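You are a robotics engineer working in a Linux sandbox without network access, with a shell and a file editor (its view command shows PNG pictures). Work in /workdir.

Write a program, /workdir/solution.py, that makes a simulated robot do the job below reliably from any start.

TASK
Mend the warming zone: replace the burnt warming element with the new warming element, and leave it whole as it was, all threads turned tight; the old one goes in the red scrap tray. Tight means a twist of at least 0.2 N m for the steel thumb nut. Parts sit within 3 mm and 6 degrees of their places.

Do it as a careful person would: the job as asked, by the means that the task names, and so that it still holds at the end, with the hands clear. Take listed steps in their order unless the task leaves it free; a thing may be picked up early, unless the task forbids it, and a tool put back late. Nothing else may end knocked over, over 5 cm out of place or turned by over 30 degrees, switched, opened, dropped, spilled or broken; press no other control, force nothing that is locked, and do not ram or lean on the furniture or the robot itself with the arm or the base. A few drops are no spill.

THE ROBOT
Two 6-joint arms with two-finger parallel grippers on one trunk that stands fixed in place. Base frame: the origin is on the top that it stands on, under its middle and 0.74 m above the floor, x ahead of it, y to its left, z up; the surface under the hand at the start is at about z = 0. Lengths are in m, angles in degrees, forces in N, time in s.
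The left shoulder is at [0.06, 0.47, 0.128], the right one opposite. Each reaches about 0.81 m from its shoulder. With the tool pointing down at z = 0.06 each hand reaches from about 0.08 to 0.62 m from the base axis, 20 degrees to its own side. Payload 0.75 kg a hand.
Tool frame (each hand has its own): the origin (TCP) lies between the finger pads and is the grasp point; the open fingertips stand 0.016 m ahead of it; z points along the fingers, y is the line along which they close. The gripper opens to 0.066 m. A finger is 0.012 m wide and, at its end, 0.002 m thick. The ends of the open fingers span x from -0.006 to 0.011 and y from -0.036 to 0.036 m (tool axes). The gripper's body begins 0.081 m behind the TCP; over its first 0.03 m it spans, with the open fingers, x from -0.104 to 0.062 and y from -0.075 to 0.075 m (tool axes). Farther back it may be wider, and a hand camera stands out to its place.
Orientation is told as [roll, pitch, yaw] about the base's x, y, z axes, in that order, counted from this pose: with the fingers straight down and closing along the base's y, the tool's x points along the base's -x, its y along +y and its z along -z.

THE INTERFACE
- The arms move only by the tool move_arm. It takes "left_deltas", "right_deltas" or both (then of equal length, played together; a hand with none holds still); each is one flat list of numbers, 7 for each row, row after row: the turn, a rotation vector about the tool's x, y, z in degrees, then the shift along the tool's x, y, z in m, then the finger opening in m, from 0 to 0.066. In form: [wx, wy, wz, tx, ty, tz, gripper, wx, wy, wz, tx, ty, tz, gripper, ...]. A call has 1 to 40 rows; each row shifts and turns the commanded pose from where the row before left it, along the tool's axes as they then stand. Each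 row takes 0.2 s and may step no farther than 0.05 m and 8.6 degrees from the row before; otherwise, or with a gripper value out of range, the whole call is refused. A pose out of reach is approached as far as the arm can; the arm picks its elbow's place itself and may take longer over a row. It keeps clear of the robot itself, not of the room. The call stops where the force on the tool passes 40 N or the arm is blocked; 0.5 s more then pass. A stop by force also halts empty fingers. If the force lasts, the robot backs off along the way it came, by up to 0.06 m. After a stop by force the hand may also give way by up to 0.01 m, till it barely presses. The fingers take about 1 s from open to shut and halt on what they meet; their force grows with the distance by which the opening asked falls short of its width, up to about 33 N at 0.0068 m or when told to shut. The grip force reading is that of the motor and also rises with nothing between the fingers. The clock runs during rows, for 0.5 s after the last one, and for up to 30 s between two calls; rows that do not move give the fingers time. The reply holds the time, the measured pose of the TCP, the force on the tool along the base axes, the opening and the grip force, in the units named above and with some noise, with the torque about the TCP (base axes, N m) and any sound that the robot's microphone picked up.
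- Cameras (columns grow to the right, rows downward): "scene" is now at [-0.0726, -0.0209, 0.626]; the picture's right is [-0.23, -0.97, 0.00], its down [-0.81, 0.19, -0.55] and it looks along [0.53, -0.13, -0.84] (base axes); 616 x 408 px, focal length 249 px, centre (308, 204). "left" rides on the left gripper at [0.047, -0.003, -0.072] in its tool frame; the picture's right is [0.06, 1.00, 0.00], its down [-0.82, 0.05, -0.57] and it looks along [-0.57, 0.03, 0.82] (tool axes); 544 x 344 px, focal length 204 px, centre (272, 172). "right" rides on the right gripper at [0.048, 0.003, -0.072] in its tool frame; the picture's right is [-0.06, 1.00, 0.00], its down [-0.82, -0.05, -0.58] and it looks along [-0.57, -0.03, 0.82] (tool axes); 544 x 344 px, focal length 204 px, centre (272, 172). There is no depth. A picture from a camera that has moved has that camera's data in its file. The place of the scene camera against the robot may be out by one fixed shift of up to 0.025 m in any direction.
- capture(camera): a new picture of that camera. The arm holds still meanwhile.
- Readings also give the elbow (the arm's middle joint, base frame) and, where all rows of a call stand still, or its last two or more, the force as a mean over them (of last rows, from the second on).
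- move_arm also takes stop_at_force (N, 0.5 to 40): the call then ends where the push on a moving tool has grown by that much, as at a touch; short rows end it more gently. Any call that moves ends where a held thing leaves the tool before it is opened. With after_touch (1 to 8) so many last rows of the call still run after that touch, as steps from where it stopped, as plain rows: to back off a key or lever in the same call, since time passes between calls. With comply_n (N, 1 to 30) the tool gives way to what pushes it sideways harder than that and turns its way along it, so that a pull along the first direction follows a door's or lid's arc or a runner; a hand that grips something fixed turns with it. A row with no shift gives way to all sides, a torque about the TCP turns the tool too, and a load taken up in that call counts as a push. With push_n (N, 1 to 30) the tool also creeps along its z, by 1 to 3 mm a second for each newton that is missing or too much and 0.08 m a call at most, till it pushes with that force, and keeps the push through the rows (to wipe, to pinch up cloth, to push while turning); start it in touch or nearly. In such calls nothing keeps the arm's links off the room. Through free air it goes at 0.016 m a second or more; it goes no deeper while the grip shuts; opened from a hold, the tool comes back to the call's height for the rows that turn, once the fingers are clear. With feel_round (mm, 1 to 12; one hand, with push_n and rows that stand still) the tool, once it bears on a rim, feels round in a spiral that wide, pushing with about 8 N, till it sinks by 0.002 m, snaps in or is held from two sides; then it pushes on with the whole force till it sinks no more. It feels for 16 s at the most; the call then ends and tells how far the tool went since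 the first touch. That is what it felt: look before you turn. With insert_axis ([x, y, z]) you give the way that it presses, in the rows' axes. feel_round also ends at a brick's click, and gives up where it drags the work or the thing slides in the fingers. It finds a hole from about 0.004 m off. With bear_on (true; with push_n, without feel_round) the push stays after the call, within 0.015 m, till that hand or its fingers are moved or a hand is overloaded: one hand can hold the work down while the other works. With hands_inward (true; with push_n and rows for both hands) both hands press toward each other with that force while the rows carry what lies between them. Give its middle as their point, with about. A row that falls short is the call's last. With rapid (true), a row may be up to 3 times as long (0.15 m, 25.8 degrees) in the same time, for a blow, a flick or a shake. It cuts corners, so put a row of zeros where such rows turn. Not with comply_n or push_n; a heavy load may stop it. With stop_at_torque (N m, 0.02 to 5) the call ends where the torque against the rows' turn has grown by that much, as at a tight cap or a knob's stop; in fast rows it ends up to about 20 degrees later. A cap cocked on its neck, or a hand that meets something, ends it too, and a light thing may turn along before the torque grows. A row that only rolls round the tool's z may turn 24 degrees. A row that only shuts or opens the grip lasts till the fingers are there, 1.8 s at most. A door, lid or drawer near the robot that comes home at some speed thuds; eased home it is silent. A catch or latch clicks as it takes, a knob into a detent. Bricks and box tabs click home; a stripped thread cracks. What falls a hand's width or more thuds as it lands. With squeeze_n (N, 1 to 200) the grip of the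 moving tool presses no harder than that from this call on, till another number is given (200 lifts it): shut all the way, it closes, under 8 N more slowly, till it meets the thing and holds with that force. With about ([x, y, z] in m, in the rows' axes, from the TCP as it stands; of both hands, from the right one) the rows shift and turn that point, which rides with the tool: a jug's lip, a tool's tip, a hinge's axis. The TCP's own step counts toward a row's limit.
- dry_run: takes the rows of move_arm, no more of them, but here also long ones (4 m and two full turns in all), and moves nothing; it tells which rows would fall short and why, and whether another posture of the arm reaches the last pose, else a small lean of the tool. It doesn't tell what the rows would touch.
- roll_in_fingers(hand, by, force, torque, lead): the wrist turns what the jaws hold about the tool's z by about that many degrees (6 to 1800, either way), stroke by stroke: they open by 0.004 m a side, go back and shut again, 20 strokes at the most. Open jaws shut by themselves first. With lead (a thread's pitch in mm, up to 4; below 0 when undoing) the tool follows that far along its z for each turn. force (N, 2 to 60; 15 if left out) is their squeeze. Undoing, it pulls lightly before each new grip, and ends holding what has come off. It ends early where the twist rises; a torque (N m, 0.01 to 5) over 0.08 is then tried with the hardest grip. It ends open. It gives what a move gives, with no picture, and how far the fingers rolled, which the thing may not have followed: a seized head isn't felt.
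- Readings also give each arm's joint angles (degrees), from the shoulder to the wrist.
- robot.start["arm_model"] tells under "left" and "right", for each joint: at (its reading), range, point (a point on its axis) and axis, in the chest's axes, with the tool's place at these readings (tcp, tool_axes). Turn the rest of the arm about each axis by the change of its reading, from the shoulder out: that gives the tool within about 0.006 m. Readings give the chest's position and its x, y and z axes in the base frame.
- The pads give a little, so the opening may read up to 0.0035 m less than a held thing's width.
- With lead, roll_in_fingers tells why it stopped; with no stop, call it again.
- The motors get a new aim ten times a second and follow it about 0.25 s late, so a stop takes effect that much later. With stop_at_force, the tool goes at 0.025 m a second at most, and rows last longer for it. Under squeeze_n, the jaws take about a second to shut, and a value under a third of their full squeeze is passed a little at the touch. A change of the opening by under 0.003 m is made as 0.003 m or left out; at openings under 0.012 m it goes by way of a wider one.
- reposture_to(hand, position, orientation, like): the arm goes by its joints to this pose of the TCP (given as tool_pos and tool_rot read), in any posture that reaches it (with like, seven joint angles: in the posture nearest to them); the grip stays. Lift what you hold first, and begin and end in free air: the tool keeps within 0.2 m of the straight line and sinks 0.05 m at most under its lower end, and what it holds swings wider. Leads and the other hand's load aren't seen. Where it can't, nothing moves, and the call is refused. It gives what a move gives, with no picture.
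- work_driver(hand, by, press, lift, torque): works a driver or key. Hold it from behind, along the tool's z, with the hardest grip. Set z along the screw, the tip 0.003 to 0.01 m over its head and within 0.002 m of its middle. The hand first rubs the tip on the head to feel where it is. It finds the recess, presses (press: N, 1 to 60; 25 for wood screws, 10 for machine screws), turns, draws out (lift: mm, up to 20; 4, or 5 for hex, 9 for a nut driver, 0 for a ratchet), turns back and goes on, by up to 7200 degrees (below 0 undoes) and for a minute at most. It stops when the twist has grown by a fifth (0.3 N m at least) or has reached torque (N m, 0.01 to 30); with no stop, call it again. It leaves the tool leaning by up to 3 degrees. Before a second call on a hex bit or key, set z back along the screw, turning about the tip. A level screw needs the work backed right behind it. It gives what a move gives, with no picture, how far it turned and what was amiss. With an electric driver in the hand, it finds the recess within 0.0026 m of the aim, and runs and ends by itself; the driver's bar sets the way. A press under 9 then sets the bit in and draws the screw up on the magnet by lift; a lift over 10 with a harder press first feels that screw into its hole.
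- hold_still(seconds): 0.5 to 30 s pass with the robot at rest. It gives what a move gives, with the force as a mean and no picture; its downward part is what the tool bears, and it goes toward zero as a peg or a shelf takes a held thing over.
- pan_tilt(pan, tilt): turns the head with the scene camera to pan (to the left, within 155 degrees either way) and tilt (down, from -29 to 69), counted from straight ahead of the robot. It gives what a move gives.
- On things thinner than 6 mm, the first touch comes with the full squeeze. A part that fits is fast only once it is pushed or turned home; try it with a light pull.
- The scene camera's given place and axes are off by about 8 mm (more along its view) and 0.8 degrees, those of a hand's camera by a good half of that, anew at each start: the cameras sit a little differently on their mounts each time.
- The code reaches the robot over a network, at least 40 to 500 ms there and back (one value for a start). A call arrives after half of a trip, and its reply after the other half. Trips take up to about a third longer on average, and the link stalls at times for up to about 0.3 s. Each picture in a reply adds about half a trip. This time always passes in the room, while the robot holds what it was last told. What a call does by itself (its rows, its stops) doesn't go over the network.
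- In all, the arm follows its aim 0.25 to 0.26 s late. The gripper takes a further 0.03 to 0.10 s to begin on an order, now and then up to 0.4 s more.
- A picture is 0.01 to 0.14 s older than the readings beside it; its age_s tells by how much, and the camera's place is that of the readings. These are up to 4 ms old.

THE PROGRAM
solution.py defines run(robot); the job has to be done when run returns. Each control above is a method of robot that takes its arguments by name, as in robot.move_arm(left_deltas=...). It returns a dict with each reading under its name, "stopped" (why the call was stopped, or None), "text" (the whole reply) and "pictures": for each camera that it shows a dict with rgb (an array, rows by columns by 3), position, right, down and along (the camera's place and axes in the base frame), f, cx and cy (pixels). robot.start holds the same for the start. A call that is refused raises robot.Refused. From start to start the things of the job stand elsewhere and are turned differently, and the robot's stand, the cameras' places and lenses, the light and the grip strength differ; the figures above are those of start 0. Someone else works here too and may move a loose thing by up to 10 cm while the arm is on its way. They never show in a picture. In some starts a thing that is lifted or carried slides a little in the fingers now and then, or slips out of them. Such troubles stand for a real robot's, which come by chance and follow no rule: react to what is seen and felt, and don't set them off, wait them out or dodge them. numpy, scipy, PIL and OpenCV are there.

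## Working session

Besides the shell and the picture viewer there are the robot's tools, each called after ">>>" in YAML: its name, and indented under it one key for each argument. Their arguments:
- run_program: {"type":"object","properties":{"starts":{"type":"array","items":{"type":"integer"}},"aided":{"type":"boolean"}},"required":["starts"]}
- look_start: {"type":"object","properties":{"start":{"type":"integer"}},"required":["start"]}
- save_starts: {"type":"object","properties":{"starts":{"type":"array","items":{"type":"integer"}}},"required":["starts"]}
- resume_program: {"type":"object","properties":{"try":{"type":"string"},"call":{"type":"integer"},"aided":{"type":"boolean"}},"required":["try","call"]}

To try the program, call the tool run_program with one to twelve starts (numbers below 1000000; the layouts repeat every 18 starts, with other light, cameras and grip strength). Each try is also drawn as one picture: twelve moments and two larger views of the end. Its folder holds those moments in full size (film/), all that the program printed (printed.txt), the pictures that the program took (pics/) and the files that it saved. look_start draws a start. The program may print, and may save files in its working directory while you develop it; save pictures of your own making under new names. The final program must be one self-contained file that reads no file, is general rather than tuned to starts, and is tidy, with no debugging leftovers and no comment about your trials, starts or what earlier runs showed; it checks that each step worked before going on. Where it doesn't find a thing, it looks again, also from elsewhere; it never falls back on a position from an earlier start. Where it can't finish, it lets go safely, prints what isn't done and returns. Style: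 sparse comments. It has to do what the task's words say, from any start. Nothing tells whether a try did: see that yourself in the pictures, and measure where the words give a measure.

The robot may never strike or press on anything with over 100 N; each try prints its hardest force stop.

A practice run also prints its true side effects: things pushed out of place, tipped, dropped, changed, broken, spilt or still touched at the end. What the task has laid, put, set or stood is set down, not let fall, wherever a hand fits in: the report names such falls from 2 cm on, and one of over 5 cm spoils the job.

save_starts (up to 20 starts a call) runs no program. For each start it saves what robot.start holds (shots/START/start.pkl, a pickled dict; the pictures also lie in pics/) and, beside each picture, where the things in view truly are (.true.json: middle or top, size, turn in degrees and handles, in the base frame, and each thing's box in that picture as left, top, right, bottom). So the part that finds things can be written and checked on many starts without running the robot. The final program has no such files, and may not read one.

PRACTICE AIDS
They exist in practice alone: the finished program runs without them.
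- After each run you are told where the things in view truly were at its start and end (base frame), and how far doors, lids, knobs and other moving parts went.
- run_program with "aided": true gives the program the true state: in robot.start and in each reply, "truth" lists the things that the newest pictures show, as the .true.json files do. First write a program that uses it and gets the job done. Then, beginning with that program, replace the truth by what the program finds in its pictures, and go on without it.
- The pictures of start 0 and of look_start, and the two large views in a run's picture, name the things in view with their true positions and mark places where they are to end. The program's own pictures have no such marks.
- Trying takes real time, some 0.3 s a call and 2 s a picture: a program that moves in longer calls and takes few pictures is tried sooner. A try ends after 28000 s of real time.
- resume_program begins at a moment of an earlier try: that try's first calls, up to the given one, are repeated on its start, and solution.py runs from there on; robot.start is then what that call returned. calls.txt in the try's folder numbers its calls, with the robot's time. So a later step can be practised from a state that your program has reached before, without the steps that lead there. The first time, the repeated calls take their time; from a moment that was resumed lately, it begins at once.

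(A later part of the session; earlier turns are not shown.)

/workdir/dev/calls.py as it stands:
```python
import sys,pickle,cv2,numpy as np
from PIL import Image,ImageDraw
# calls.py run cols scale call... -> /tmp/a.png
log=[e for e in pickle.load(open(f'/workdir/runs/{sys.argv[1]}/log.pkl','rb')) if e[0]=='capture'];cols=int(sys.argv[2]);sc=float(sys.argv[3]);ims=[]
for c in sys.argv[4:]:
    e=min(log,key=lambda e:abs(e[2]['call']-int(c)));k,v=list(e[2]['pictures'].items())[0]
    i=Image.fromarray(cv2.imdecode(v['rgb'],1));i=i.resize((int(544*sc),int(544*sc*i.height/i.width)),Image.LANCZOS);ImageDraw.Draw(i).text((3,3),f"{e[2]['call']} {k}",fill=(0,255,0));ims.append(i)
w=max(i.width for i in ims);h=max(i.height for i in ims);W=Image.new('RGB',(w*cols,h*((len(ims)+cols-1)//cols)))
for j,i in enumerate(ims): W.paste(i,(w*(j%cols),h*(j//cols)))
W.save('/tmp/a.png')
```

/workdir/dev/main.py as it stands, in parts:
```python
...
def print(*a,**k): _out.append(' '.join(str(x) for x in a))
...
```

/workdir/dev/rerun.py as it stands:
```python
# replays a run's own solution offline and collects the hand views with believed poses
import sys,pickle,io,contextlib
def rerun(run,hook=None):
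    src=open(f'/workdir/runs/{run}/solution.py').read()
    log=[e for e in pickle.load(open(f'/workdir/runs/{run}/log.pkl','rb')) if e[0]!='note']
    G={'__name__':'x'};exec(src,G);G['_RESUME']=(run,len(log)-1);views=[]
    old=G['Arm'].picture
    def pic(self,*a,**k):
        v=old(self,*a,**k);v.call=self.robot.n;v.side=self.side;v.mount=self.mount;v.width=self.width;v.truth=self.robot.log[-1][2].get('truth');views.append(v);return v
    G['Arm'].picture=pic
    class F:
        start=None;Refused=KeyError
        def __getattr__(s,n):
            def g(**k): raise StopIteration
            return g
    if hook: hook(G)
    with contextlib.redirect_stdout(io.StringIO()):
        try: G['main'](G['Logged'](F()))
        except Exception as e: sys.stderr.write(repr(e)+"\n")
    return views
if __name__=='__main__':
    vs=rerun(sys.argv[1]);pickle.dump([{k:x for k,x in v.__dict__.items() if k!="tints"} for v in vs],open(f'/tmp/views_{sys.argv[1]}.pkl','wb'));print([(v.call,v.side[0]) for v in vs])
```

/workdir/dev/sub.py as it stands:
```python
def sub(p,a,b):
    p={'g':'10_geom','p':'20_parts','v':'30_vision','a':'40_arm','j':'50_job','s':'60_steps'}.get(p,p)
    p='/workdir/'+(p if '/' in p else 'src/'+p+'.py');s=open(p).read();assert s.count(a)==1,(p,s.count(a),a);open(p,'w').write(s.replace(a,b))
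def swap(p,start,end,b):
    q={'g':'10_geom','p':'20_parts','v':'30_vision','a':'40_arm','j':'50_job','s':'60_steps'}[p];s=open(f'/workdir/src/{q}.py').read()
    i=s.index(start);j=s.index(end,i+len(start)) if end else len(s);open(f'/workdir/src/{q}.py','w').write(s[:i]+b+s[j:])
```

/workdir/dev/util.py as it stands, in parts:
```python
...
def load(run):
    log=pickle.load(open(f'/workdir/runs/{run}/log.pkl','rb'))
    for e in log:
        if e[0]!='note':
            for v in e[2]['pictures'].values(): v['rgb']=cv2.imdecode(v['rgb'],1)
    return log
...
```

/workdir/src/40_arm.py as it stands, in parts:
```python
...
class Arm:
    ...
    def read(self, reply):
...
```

View /tmp/a.png

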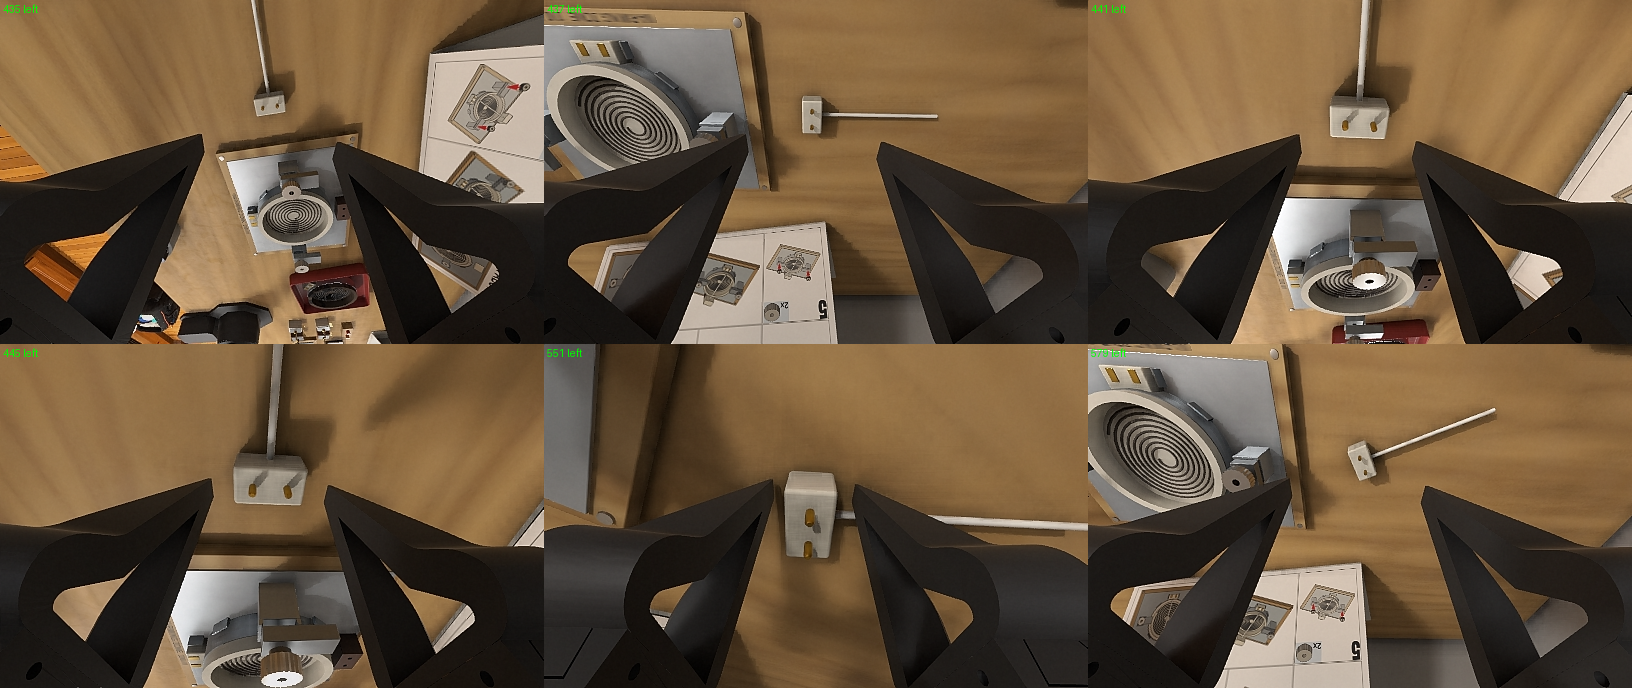

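```bash
cd /workdir && t(){ sed -n "/STEP $2/,\$p" runs/018_start$1/trace.txt | grep -v "press\|route" | cut -c1-115; }; t 12 scrap | head -42; sed -n '/479 DROP/,$p' runs/018_start15/trace.txt | head -12 | cut -c1-110; sed -n '/DROP new/,/STEP plug/p' runs/018_start16/trace.txt | grep -v hold| cut -c1-110
```

```text
300 STEP scrap_burnt [] t 
   302 seek 1 new element 0.83+0.86 w0.82 err [ 0.2 -0.  -0.6] yaw 0 tilt 0/0
   303 seek 1 scrap tray 0.57+0.57 w0.58 err [ 2.  -2.5 -0.6] yaw -0 tilt 1/0
   305 seek 1 burnt element 0.81+0.59 w0.70 err [ 0.1  0.2 -0.1] yaw -0 tilt 1/0
   307 seek 2 burnt element 0.76+0.62 w0.69 err [-0.4 -0.   0.6] yaw 0 tilt 1/0
   307 offset burnt element [351.3  14.5   0.7  66.5]
   307 grasp right lean 0/1 0.0086 room 0.011
   311 track burnt element 0.84+0.63 w0.80 err [-0.3  0.2  0.9] yaw 0 tilt 1/0
   315 track burnt element 0.80+0.62 w0.66 err [-0.3  0.4  0.8] yaw 0 tilt 0/0
   321 track burnt element 0.78+0.49 w0.61 err [-0.5  0.   0.4] yaw 0 tilt 1/0
   325 hold [ 0.  0. -0.  0.  0.  0.] err [-0.4  0.4  0.7] yaw 1 tilt 1/0
   327 hold [-0.  -0.   0.4 -0.2  0.1 -0.1] err [0.1 0.7 0.9] yaw 1 tilt 1/1
   327 DROP burnt element 1 of 22 roll 0
Trouble: the burnt element has left the fingers.
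   335 seek 1 new element 0.83+0.85 w0.82 err [ 0.2 -0.  -0.6] yaw 0 tilt 0/0
   336 seek 1 scrap tray 0.57+0.58 w0.58 err [ 1.9 -2.6 -0.7] yaw -0 tilt 1/0
   338 seek 1 burnt element 0.81+0.61 w0.73 err [ 0.2  0.5 -0.1] yaw 0 tilt 1/0
   340 seek 2 burnt element 0.77+0.64 w0.76 err [-0.3  0.2  0.5] yaw 0 tilt 1/0
   340 offset burnt element [350.5  14.5   0.7  65.5]
   340 grasp right lean 0/1 0.0086 room 0.011
   344 track burnt element 0.83+0.62 w0.78 err [-0.3  0.6  0.9] yaw 0 tilt 0/0
   346 track burnt element 0.80+0.61 w0.63 err [-0.3  0.7  0.7] yaw 0 tilt 0/0
   350 track burnt element 0.78+0.48 w0.61 err [-0.4  0.3  0.3] yaw 0 tilt 1/0
   352 hold [-0. -0.  0.  0.  0.  0.] err [-0.2 -0.1  0.5] yaw -0 tilt 0/0
   356 hold [-0.  -0.   0.2 -0.1  0.  -0. ] err [-0.4  0.4  0.7] yaw 1 tilt 1/0
   359 hold [-0.  -0.   0.3 -0.2  0.  -0.1] err [-0.3  0.2  0.9] yaw 0 tilt 1/1
   362 hold [ 0.1 -0.1  0.1 -0.4 -0.1 -0.2] err [-0.8  0.3 -0.2] yaw 1 tilt 1/2
   365 hold [ 0.1 -0.1 -0.4 -0.6 -0.3 -0.2] err [-1.   1.4  0. ] yaw 1 tilt 1/1
   370 feel -22.0 -> -9.8 [-3.1 -2.2 22.8]
   376 seek 1 new element 0.93+0.74 w0.90 err [  60.6 -650.8    4.6] yaw 38 tilt 1/0
   377 seek 1 scrap tray 0.59+0.49 w0.60 err [ 1.8 -2.4 -0.7] yaw -0 tilt 1/0
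   379 seek 1 burnt element 0.85+0.72 w0.77 err [-1.4  2.  -0.6] yaw 0 tilt 1/0
   381 seek 2 burnt element 0.83+0.72 w0.76 err [-1.2  1.2 -0. ] yaw 0 tilt 1/0
   381 offset burnt element [ 5.9  3.9  0.8 44.3]
381 STEP fit_new [] t None
   383 seek 1 new element 0.84+0.82 w0.78 err [  58.5 -648.     3.8] yaw 38 tilt 1/0
   385 seek 2 new element 0.83+0.79 w0.81 err [  58.7 -648.8    4.3] yaw 38 tilt 1/0
   385 offset new element [356.9  -9.8   0.9  21.9]
   385 grasp right lean 0/1 0.0086 room 0.009
   389 track new element 0.85+0.73 w0.79 err [  58.5 -648.7    4.2] yaw 38 tilt 1/0
   393 track new element 0.81+0.69 w0.63 err [  58.3 -648.7    3.9] yaw 38 tilt 1/0
   395 track new element 0.77+0.57 w0.59 err [  58.2 -648.7    3.9] yaw 38 tilt 1/0
   479 DROP limiter 10 of 13 roll -28
Trouble: the limiter has left the fingers.
   487 seek 1 limiter 0.52+0.55 w0.48 err [ 152.9 -225.7   30.6] yaw 11 tilt 11/90
   489 seek 1 limiter 0.54+0.46 w0.53 err [ 85.8 -13.9 -20.4] yaw -99 tilt 30/90
   491 seek 1 limiter 0.49+0.57 w0.43 err [ 27.3 -22.5 -38.9] yaw -91 tilt 13/90
   493 seek 1 limiter 0.69+0.44 w0.65 err [ 15.4  -6.7 -26.8] yaw -94 tilt 8/90
   495 seek 1 limiter 0.48+0.47 w0.32 err [ 153.8 -100.8  -25.6] yaw 11 tilt 8/90
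   497 seek 1 limiter 0.55+0.36 w0.23 err [254.2  69.9 -50.5] yaw 119 tilt 22/90
   499 seek 1 limiter 0.61+0.36 w0.62 err [100.3 -53.1 -27.6] yaw 3 tilt 8/90
   501 seek 1 limiter 0.82+0.36 w0.83 err [-66.3  53.1 -26.8] yaw 89 tilt 8/90
   503 seek 1 limiter 0.60+0.61 w0.41 err [-21.3 -17.3 -35.8] yaw 85 tilt 16/90
   505 seek 1 limiter 0.54+0.30 w0.56 err [-22.2  53.  -27.2] yaw -84 tilt 8/90
   357 DROP new element 1 of 23 roll 0
Trouble: the new element has left the fingers.
   366 seek 1 new element 0.89+0.89 w0.72 err [0.3 0.2 0.3] yaw -1 tilt 0/0
   368 seek 2 new element 0.86+0.84 w0.72 err [ 0.2 -0.4  1.1] yaw -0 tilt 0/0
   368 offset new element [251.6 -12.9   0.2 159.3]
   368 grasp left lean 0/0 0.0086 room 0.017
   372 track new element 0.87+0.70 w0.69 err [0.9 0.3 1.1] yaw -0 tilt 0/0
   374 track new element 0.84+0.58 w0.70 err [0.9 0.5 1.4] yaw -0 tilt 0/0
   378 track new element 0.84+0.53 w0.79 err [0.6 0.4 1.6] yaw -0 tilt 1/0
Trouble: the fingers don't get round the new element.
   386 seek 1 new element 0.91+0.90 w0.81 err [0.5 0.3 0.5] yaw -1 tilt 0/0
   388 seek 2 new element 0.87+0.84 w0.77 err [ 0.2 -0.1  1.2] yaw -0 tilt 0/0
   388 offset new element [251.8 -12.8   0.2 159.3]
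   388 grasp left lean 0/0 0.0086 room 0.018
   392 track new element 0.87+0.70 w0.69 err [1.1 0.5 1.2] yaw -0 tilt 0/0
   396 track new element 0.84+0.62 w0.67 err [1.1 0.5 1. ] yaw -0 tilt 0/0
   401 track new element 0.87+0.53 w0.73 err [0.6 0.4 1.5] yaw -0 tilt 1/0
   406 route n 23 z 0.042 to [0.33 0.06 0.01] 0
   412 MOVED [('new element', 'err [-0.9  1.2  1.4] yaw 0 tilt 1/1'), ('scrap tray', 'err [ 0.7 -0.  -3.5] yaw
   412 route n 13 z 0.042 to [0.33 0.06 0.01] 0
   418 MOVED [('new element', 'err [-0.2  0.2 -0. ] yaw 0 tilt 1/2'), ('scrap tray', 'err [ 0.7 -0.  -3.5] yaw
   418 route n 3 z 0.042 to [0.33 0.06 0.01] 0
   445 feel -18.0 -> -11.9 [-0.6 -1.1 14.1]
   446 offset new element [0.4 0.2 0.8 0.1]
   452 seek 1 new element 0.89+0.53 w0.76 err [-0.1  0.7  0.7] yaw 0 tilt 0/0
   454 seek 2 new element 0.87+0.65 w0.80 err [-0.7  0.4  1. ] yaw 1 tilt 0/0
   454 offset new element [0.6 1.  0.3 0.6]
454 STEP plug_limiter [] t 
```

```bash
cd /workdir && cat > dev/gather.py <<'EOF'
# gather.py RUN.. -> data/RUN.pkl : every view (with believed pose, parts' poses, truth) and which function used it
import sys,pickle,cv2,numpy as np,os;sys.path.insert(0,'/workdir/dev')
from rerun import rerun
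os.makedirs('/workdir/data',exist_ok=True);os.chdir('/tmp')
for run in sys.argv[1:]:
    V={};uses=[]
    def hook(G):
        def keep(s,v):
            if not hasattr(v,'call'): v.call=s.robot.n;v.side='scene';v.truth=[e for e in s.robot.log if e[0]=='capture'][-1][2].get('truth')
            b=[t for t in s.robot.start.get('truth') or [] if 'burnt' in t['name']]
            W=G['frame'](np.array(b[0]['centre'])*[1,1,0]+[.008,0,0])@G['inv'](s.board) if b else None
            V[v.call]=dict(png=cv2.imencode('.png',v.rgb.astype('u1'))[1],mask=np.packbits(v.blocked),pose=v.pose,f=v.f,centre=v.centre,call=v.call,side=v.side,truth=v.truth,W=W);return v.call
        def wrap(name,vs,part):
            old=getattr(G['Bench'],name,None)
            def w(s,*a,**k):
                poses={p.name:p.pose for p in s.parts};u=dict(fn=name,poses=poses,board=s.board,run=run,held=[x.load.name for x in s.arms if x.load],caller=[sys._getframe(i).f_code.co_name for i in (1,2,3)])
                if name!='overview': u.update(part=a[1].name,calls=[keep(s,v) for v in (a[0] if isinstance(a[0],list) else [a[0]])],args=a[2:]);uses.append(u)
                r=old(s,*a,**k)
                if name=='overview' and s.head is not None: u['calls']=[keep(s,r)];uses.append(u)
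                return r
            setattr(G['Bench'],name,w)
        for n in('seek','track','overview'): wrap(n,0,1)
    rerun(run,hook);pickle.dump((V,uses),open(f'/workdir/data/{run}.pkl','wb'));print(run,len(V),len(uses))
EOF
export OMP_NUM_THREADS=1 OPENBLAS_NUM_THREADS=1; time (python3 dev/gather.py 018_start1{2,3,4} & python3 dev/gather.py 018_start1{5,6,7}; wait); grep -h MOVED runs/018*/trace.txt | sed 's/.new element.*.scrap tray.//' | cut -c1-170; python3 dev/calls.py 018_start15 3 1 487 489 491 503 511 523
```

```text
   400 MOVED [(, 'err [ 2.8 -1.3 -0. ] yaw 0 tilt 1/0'), ('limiter', 'err [ 4.6 -0.3 -8.8] yaw -1 tilt 11/8')]
   412 MOVED [(, 'err [ 0.7 -0.  -3.5] yaw 0 tilt 1/0'), ('limiter', 'err [  35.5 -139.1    0.7] yaw 66 tilt 8/8')]
   418 MOVED [(, 'err [ 0.7 -0.  -3.5] yaw 0 tilt 1/0'), ('limiter', 'err [-1.  -0.   0.6] yaw -0 tilt 8/8')]
   314 MOVED [(, 'err [ 2.6 -0.8 -2.6] yaw 0 tilt 1/0'), ('limiter', 'err [  0.1  -2.7 -13.2] yaw 179 tilt 7/180')]bash:  4686 Killed                     python3 dev/gather.py 018_start1{5,6,7}
bash:  4685 Killed                     python3 dev/gather.py 018_start1{2,3,4}

real	9m27.044s
user	13m57.168s
sys	0m12.963s
```

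View /tmp/a.png

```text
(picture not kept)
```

```bash
cd /workdir && free -g | head -2; cat /sys/fs/cgroup/memory.max 2>/dev/null; ls data; cat > /tmp/e.py <<'EOF'
exec(open('/workdir/dev/sub.py').read())
sub('dev/rerun.py','def rerun(run,hook=None):','def rerun(run,hook=None,upto=10**9):')
sub('dev/rerun.py',"(run,len(log)-1);","(run,min(upto,len(log)-1));del log;")
sub('dev/rerun.py',"views.append(v);return v","views.extend([] if hook else [v]);return v")
sub('dev/gather.py',"    V={};uses=[]","    V={};uses=[];run,_,upto=run.partition(':')")
sub('dev/gather.py',"rerun(run,hook);","rerun(run,hook,int(upto or 10**9));")
sub('dev/gather.py',"print(run,len(V),len(uses))","print(run,len(V),len(uses),flush=True)")
EOF
python3 /tmp/e.py; export OMP_NUM_THREADS=1 OPENBLAS_NUM_THREADS=1; time (echo 018_start12:390 018_start13 018_start14 018_start15:525 018_start16 018_start17 017_start7:215 017_start8:335 | xargs -n1 -P2 python3 dev/gather.py)
```

```text
               total        used        free      shared  buff/cache   available
Mem:               3           0           3           0           0           3
018_start12.pkl
018_start13.pkl
018_start12 42 50
018_start13 85 93
018_start14 72 84
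018_start16 74 85
018_start15 89 103
017_start7 11 13
018_start17 56 63
017_start8 26 33StopIteration()
StopIteration()
StopIteration()
StopIteration()

real	5m11.335s
user	9m57.773s
sys	0m7.421s
```

```bash
cd /workdir; ls; wc -l src/*; cat src/10_geom.py src/20_parts.py
```

```text
data
dev
pics
runs
shots
snap
solution.py
src
start0
  193 src/10_geom.py
   86 src/20_parts.py
  329 src/30_vision.py
  357 src/40_arm.py
  412 src/50_job.py
  350 src/60_steps.py
 1727 total
"""Replace the burnt element of the warming zone with the new one."""
from contextlib import suppress
from functools import partial
from itertools import product

import cv2
import numpy as np
from scipy.linalg import block_diag
from scipy.ndimage import gaussian_filter1d, maximum_filter1d
from scipy.spatial.transform import Rotation

MM = 1e-3
UP = np.array([0.0, 0.0, 1.0])
DOWNWARD = np.diag([-1.0, 1.0, -1.0])


# ---------------------------------------------------------------- geometry

def frame(p=(0, 0, 0), R=None):
    T = np.eye(4)
    T[:3, 3] = p
    if R is not None:
        T[:3, :3] = R
    return T


def euler(roll=0.0, pitch=0.0, yaw=0.0):
    return Rotation.from_euler("xyz", [roll, pitch, yaw], degrees=True).as_matrix()


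def at(x=0.0, y=0.0, z=0.0, roll=0.0, pitch=0.0, yaw=0.0):
    """A pose from millimetres and degrees."""
    return frame(np.array([x, y, z]) * MM, euler(roll, pitch, yaw))


def inv(T):
    return frame(-T[:3, :3].T @ T[:3, 3], T[:3, :3].T)


def apply(T, points):
    return np.asarray(points) @ T[:3, :3].T + T[:3, 3]


def unit(v):
    return v / (np.linalg.norm(v, axis=-1, keepdims=True) + 1e-12)


def wrap(angle, period=360.0):
    return (angle + period / 2) % period - period / 2


def yaw_of(T):
    return float(np.degrees(np.arctan2(T[1, 0], T[0, 0])))


def tilt_of(T):
    return float(np.degrees(np.arccos(np.clip(T[2, 2], -1, 1))))


def rotvec(R):
    return Rotation.from_matrix(R).as_rotvec()


def twist(v):
    """A pose from a shift and a rotation vector."""
    return frame(v[:3], Rotation.from_rotvec(v[3:]).as_matrix())


def untwist(T):
    return np.r_[T[:3, 3], rotvec(T[:3, :3])]


def raised(T, height):
    return frame(UP * height) @ T


class Box:
    def __init__(self, x, y, z, pose=None, n=8, edges="all", rounded=0.0):
        span = np.array([x, y, z], float) * MM
        self.rounded = rounded * MM
        self.half = np.abs(span[:, 1] - span[:, 0]) / 2
        self.pose = (np.eye(4) if pose is None else pose) @ frame(span.mean(1))
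        s = (np.arange(n) + 0.5) / n * 1.8 - 0.9
        levels = {"all": (-1, 0, 1), "upper": (0, 1), "lower": (-1, 0), "level": (-1, 1), "top": (1,),
                  "none": ()}[edges]
        points, tangents, faces = [], [], []
        for k in range(3):
            i, j = (k + 1) % 3, (k + 2) % 3
            for a in (-1, 1):
                for b in (-1, 1):
                    ni, nj = a * np.eye(3)[i], b * np.eye(3)[j]
                    if (ni + nj)[2] not in levels:
                        continue
                    points += list((ni + nj + s[:, None] * np.eye(3)[k]) * (self.half - self.rounded))
                    tangents += [np.eye(3)[k]] * n
                    faces += [[ni, nj]] * n
        self.points = np.reshape(points, (-1, 3))
        self.tangents = np.reshape(tangents, (-1, 3))
        self.faces = np.reshape(faces, (-1, 2, 3))

    def outline(self, eye):
        facing = np.einsum("nfk,nk->nf", self.faces, unit(eye - self.points))
        if not self.rounded:
            return self.points, self.tangents, facing.max(1) > 0.03
        grazed = np.einsum("nf,nfk->nk", unit(np.abs(facing[:, ::-1])), self.faces)
        return self.points + self.rounded * grazed, self.tangents, facing.prod(1) < 0

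    def hides(self, eye, points):
        rays = points - eye
        rays[np.abs(rays) < 1e-9] = 1e-9
        half = self.half - 0.15 * MM - self.rounded
        a, b = (-half - eye) / rays, (half - eye) / rays
        near, far = np.minimum(a, b).max(1), np.maximum(a, b).min(1)
        return (near < far) & (near < 0.995) & (far > 0)

    def distance(self, points):
        return np.linalg.norm(np.maximum(np.abs(points) - self.half, 0), axis=1)


class Cylinder:
    def __init__(self, radius, z, pose=None, n=32, bore=0.0, edges="all", sides=4):
        self.radius, self.bore, self.half = radius * MM, bore * MM, (z[1] - z[0]) * MM / 2
        self.pose = (np.eye(4) if pose is None else pose) @ at(z=(z[0] + z[1]) / 2)
        self.n, self.edges, self.sides = n, edges, sides

    def outline(self, eye):
        rings = {"all": (1, -1), "upper": (1,), "top": (1,), "sides": (), "none": ()}[self.edges]
        parts = [(np.zeros((0, 3)), np.zeros((0, 3)), np.zeros(0, bool))]
        for end in rings:
            for radius in (self.radius, self.bore)[:1 + (self.bore > 0)]:
                n = self.n if radius > self.radius / 2 else self.n // 2
                a = (np.arange(n) + 0.5) * 2 * np.pi / n
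                out = np.c_[np.cos(a), np.sin(a), 0 * a]
                points = out * radius + UP * end * self.half
                seen = np.full(n, eye[2] * end > self.half)
                if radius == self.radius:
                    seen |= (out * (eye - points)).sum(1) > 0
                parts.append((points, np.cross(UP, out), seen))
        if self.edges in ("all", "upper", "sides"):
            off = np.hypot(eye[0], eye[1])
            s = ((np.arange(self.sides) + 0.5) / self.sides * 1.8 - 0.9) * self.half
            for side in (-1, 1):
                a = np.arctan2(eye[1], eye[0]) + side * np.arccos(min(1.0, self.radius / (off + 1e-9)))
                points = self.radius * np.array([np.cos(a), np.sin(a), 0]) + s[:, None] * UP
                parts.append((points, np.tile(UP, (self.sides, 1)), np.full(self.sides, off > 1.3 * self.radius)))
        return [np.concatenate(column) for column in zip(*parts)]

    def hides(self, eye, points):
        rays = points - eye
        rays[np.abs(rays) < 1e-9] = 1e-9

        def through(radius):
            a, b = (rays[:, :2] ** 2).sum(1), rays[:, :2] @ eye[:2]
            root = np.sqrt(np.maximum(b * b - a * (eye[:2] @ eye[:2] - radius ** 2), 0))
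            return (-b - root) / a, (-b + root) / a

        ends = (np.array([[-1], [1]]) * (self.half - 0.15 * MM) - eye[2]) / rays[:, 2]
        enter, leave = through(self.radius - 0.15 * MM)
        near = np.maximum(np.maximum(enter, ends.min(0)), 0)
        far = np.minimum(np.minimum(leave, ends.max(0)), 0.995)
        hit = near < far
        if self.bore:
            enter, leave = through(self.bore + 0.15 * MM)
            hit &= (near < enter) | (far > leave)
        return hit

    def distance(self, points):
        r = np.hypot(points[:, 0], points[:, 1])
        beside = np.maximum(np.maximum(r - self.radius, self.bore - r), 0)
        return np.hypot(beside, np.maximum(np.abs(points[:, 2]) - self.half, 0))


def outline(solids, pose, eye):
    """Edge samples of a thing in its own frame: points, tangents, whether they face the eye, and their solid."""
    parts = []
    for i, solid in enumerate(solids):
        points, tangents, seen = solid.outline(apply(inv(pose @ solid.pose), eye))
        parts.append((apply(solid.pose, points), tangents @ solid.pose[:3, :3].T, seen, np.full(len(seen), i)))
    return [np.concatenate(column) for column in zip(*parts)]


def hidden(things, eye, points):
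    mask = np.zeros(len(points), bool)
    for solids, pose in things:
        for solid in solids:
            back = inv(pose @ solid.pose)
            mask |= solid.hides(apply(back, eye), apply(back, points))
    return mask


def clearance(things, points):
    return np.min([solid.distance(apply(inv(pose @ solid.pose), points)) for solids, pose in things
                   for solid in solids], axis=0)


# ---------------------------------------------------------------- shapes, in millimetres

def ring(radius, z, n=16):
    a = np.radians(np.linspace(-150, 150, n))
    return np.c_[radius * np.cos(a), radius * np.sin(a), np.full(n, z)]


def border(x, y, z, grow, n):
    """Points along the four sides of a rectangle, moved outward by grow."""
    s = (np.arange(n) + 0.5) / n
    return np.array([p for k in s for end, sign in ((0, -1), (1, 1))
                     for p in ((x[end] + sign * grow, y[0] + k * (y[1] - y[0]), z),
                               (x[0] + k * (x[1] - x[0]), y[end] + sign * grow, z))])


class Shape:
    """Solids for fitting edges, and pairs of points between which a tint falls off, for searching."""

    def __init__(self, solids, marks=(), underside=(), cell=8.0, yaws=np.arange(0, 360, 20)):
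        self.solids, self.cell, self.yaws = solids, cell * MM, yaws
        self.underside = np.reshape(underside, (-1, 3)) * MM
        self.marks = [(tint, np.array([inside, outside], np.float32).reshape(-1, 3) * MM)
                      for tint, inside, outside in marks]


STUD_Y, PITCH = 95.0, 1.0
ELEMENT_SEAT, LIMITER_SEAT = at(z=14), at(x=84, z=33.5)
CLAMP_Z, CHEEK, NUT_Z = 44.0, 4.0, 54.0
PIN = 8.5
LIMITER_REST = at(z=PIN, pitch=-8)

PLATE = ((-92, 98), (-120, 120))
BOARD = Shape(
    [Box(*PLATE, (12, 14), n=70, edges="top"), Box((73.2, 95.1), (-19.9, 19.9), (14, 33.5), n=6)]
    + [Cylinder(2.0, (32.5, 33.51), at(84.1, y), n=8, edges="top") for y in (-9, 9)]
    + [Box((-14.3, 14.3), (-11.9, 11.9), (14, 44), at(y=y), n=5, edges="lower") for y in (-STUD_Y, STUD_Y)]
    + [Box((66, 68.5), (-10, 10), (14, 21.4), at(yaw=a), n=1) for a in (45, 135, 225, 315)]
    + [Box((-102, 108), (-132, 132), (0, 12), edges="none")],
    [("grey", border(*PLATE, 14, -d, 6), border(*PLATE, 12, d, 6)) for d in (5, 14)],
    cell=10, yaws=np.arange(-85, 90, 5))

ELEMENT = [Cylinder(65, (0, 20), bore=55.7, edges="none"), Cylinder(56, (0, 8), edges="none"),
           Cylinder(63.9, (20, 30), n=90, bore=55.7, edges="top"),
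           Box((-80.4, -60), (-17.5, 17.5), (2, 15), n=12, edges="upper"),
           *(Box((-78.5, -68.7), (y - 3, y + 3), (14, 15.1), n=3, edges="top") for y in (-9, 9))]
TERMINAL_MARKS = [("light", [(x, y, 14) for x in (-71, -77) for y in (-15, -15, 0, 0, 15, 15)],
                   [p for x in (-71, -77)
                    for p in ((x, -27, 8), (-92, -14, 8), (x, -40, 8), (x, 40, 8), (-92, 14, 8), (x, 27, 8))]),
                  ("grey", [(x, y, 15) for x in (-72, -74.5, -77) for y in (-15, -2, 2, 15)],
                   [(x, y, 15) for x in (-72, -74.5, -77) for y in (-9, -9, 9, 9)])]
DISH = np.r_[ring(65, 0, 40), ring(35, 0, 8), border((-81, -60), (-18, 18), 0, 0, 4)]
NEW_ELEMENT = Shape(ELEMENT, [("light", ring(60, 30), ring(70, 30)), ("light", ring(60, 30), ring(95, 15)),
                              *TERMINAL_MARKS], DISH)
BURNT_ELEMENT = Shape(ELEMENT, [("dark", ring(60, 30), ring(72, 30)), ("dark", ring(45, 28), ring(92, 15)),
                                *TERMINAL_MARKS], DISH)

HEAD = ((-11, 11), (-19, 19))
ROD = [(x, y, 14.1) for x in np.linspace(-30, -140, 9) for y in (-7, 7)]
LIMITER = Shape([Box(*HEAD, (0.1, 22.5), n=18, rounded=2),
                 Cylinder(2.17, (11, 147), at(z=14.1, pitch=-90), n=10, edges="upper", sides=36),
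                 *(Cylinder(2, (-PIN, 0), at(y=y), edges="sides", sides=5) for y in (-9, 9))],
                [("light", border(*HEAD, 22, -4, 3), border(*HEAD, 11, 14, 3)),
                 ("light", np.multiply(ROD, (1, 0, 1)), ROD)],
                [*border(*HEAD, 0, 0, 4), *border(*HEAD, 22, 0, 4), (0, -9, -PIN), (0, 9, -PIN),
                 *((x, 0, 12) for x in range(-148, -10, 8))],
                cell=5, yaws=np.arange(0, 360, 6))

WALL = ((-94.5, 94.5), (-94.5, 94.5))
TRAY = Shape([Box(*WALL, (1, 30), n=24, edges="level")],
             [("red", border(*WALL, z, -d, 6), border(*WALL, z, d, 6)) for z, d in ((0, 6), (30, 6), (15, 25))],
             cell=12, yaws=np.arange(-45, 45, 6))

NUT = Shape([Cylinder(12.5, (0, 15.2), bore=3.05)])
CLAMP = Shape([Box((-11.8, 39.2), (-11, 11), (0, 9.9), n=10)])

ROBOT = [Cylinder(52, (0, 70)), Cylinder(32, (0, 700))] + [Cylinder(100, (0, 160), at(60, y)) for y in (-470, 470)]
BACKDROP = [Box((0, 300), (-450, 450), (0, 400), at(x=125, pitch=30)), Box((-900, 900), (-900, 900), (-90, 15))]
PALM = border((-85, 62), (-70, 70), -85, 0, 4) * MM
FINGER_EDGES = [((6.8, -0.1, 16), (-2.8, -0.1, 16), (0, -1, 0), np.linspace(0.15, 0.85, 6)),
                ((-2.8, -0.1, 16), (-19.3, 4.5, -30), (0, -1, 0), np.linspace(0.05, 1, 20)),
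                ((6.8, 2.2, 16), (13.2, 15.5, -15), (1, 0, 0), np.linspace(0.05, 1, 20))]
FINGER_HULLS = [[(6.8, 0, 16), (-2.8, 0, 16), (6.8, 2.4, 16), (-26.5, 6.6, -50), (18.4, 26.2, -40), (23.5, 4.6, -30),
                 (-10, 40, -50)],
                [(23, 4.6, -30), (23, 60, -30), (26, 6, -45), (26, 60, -45), (-26.5, 6.6, -50), (-26.5, 60, -50)]]
```

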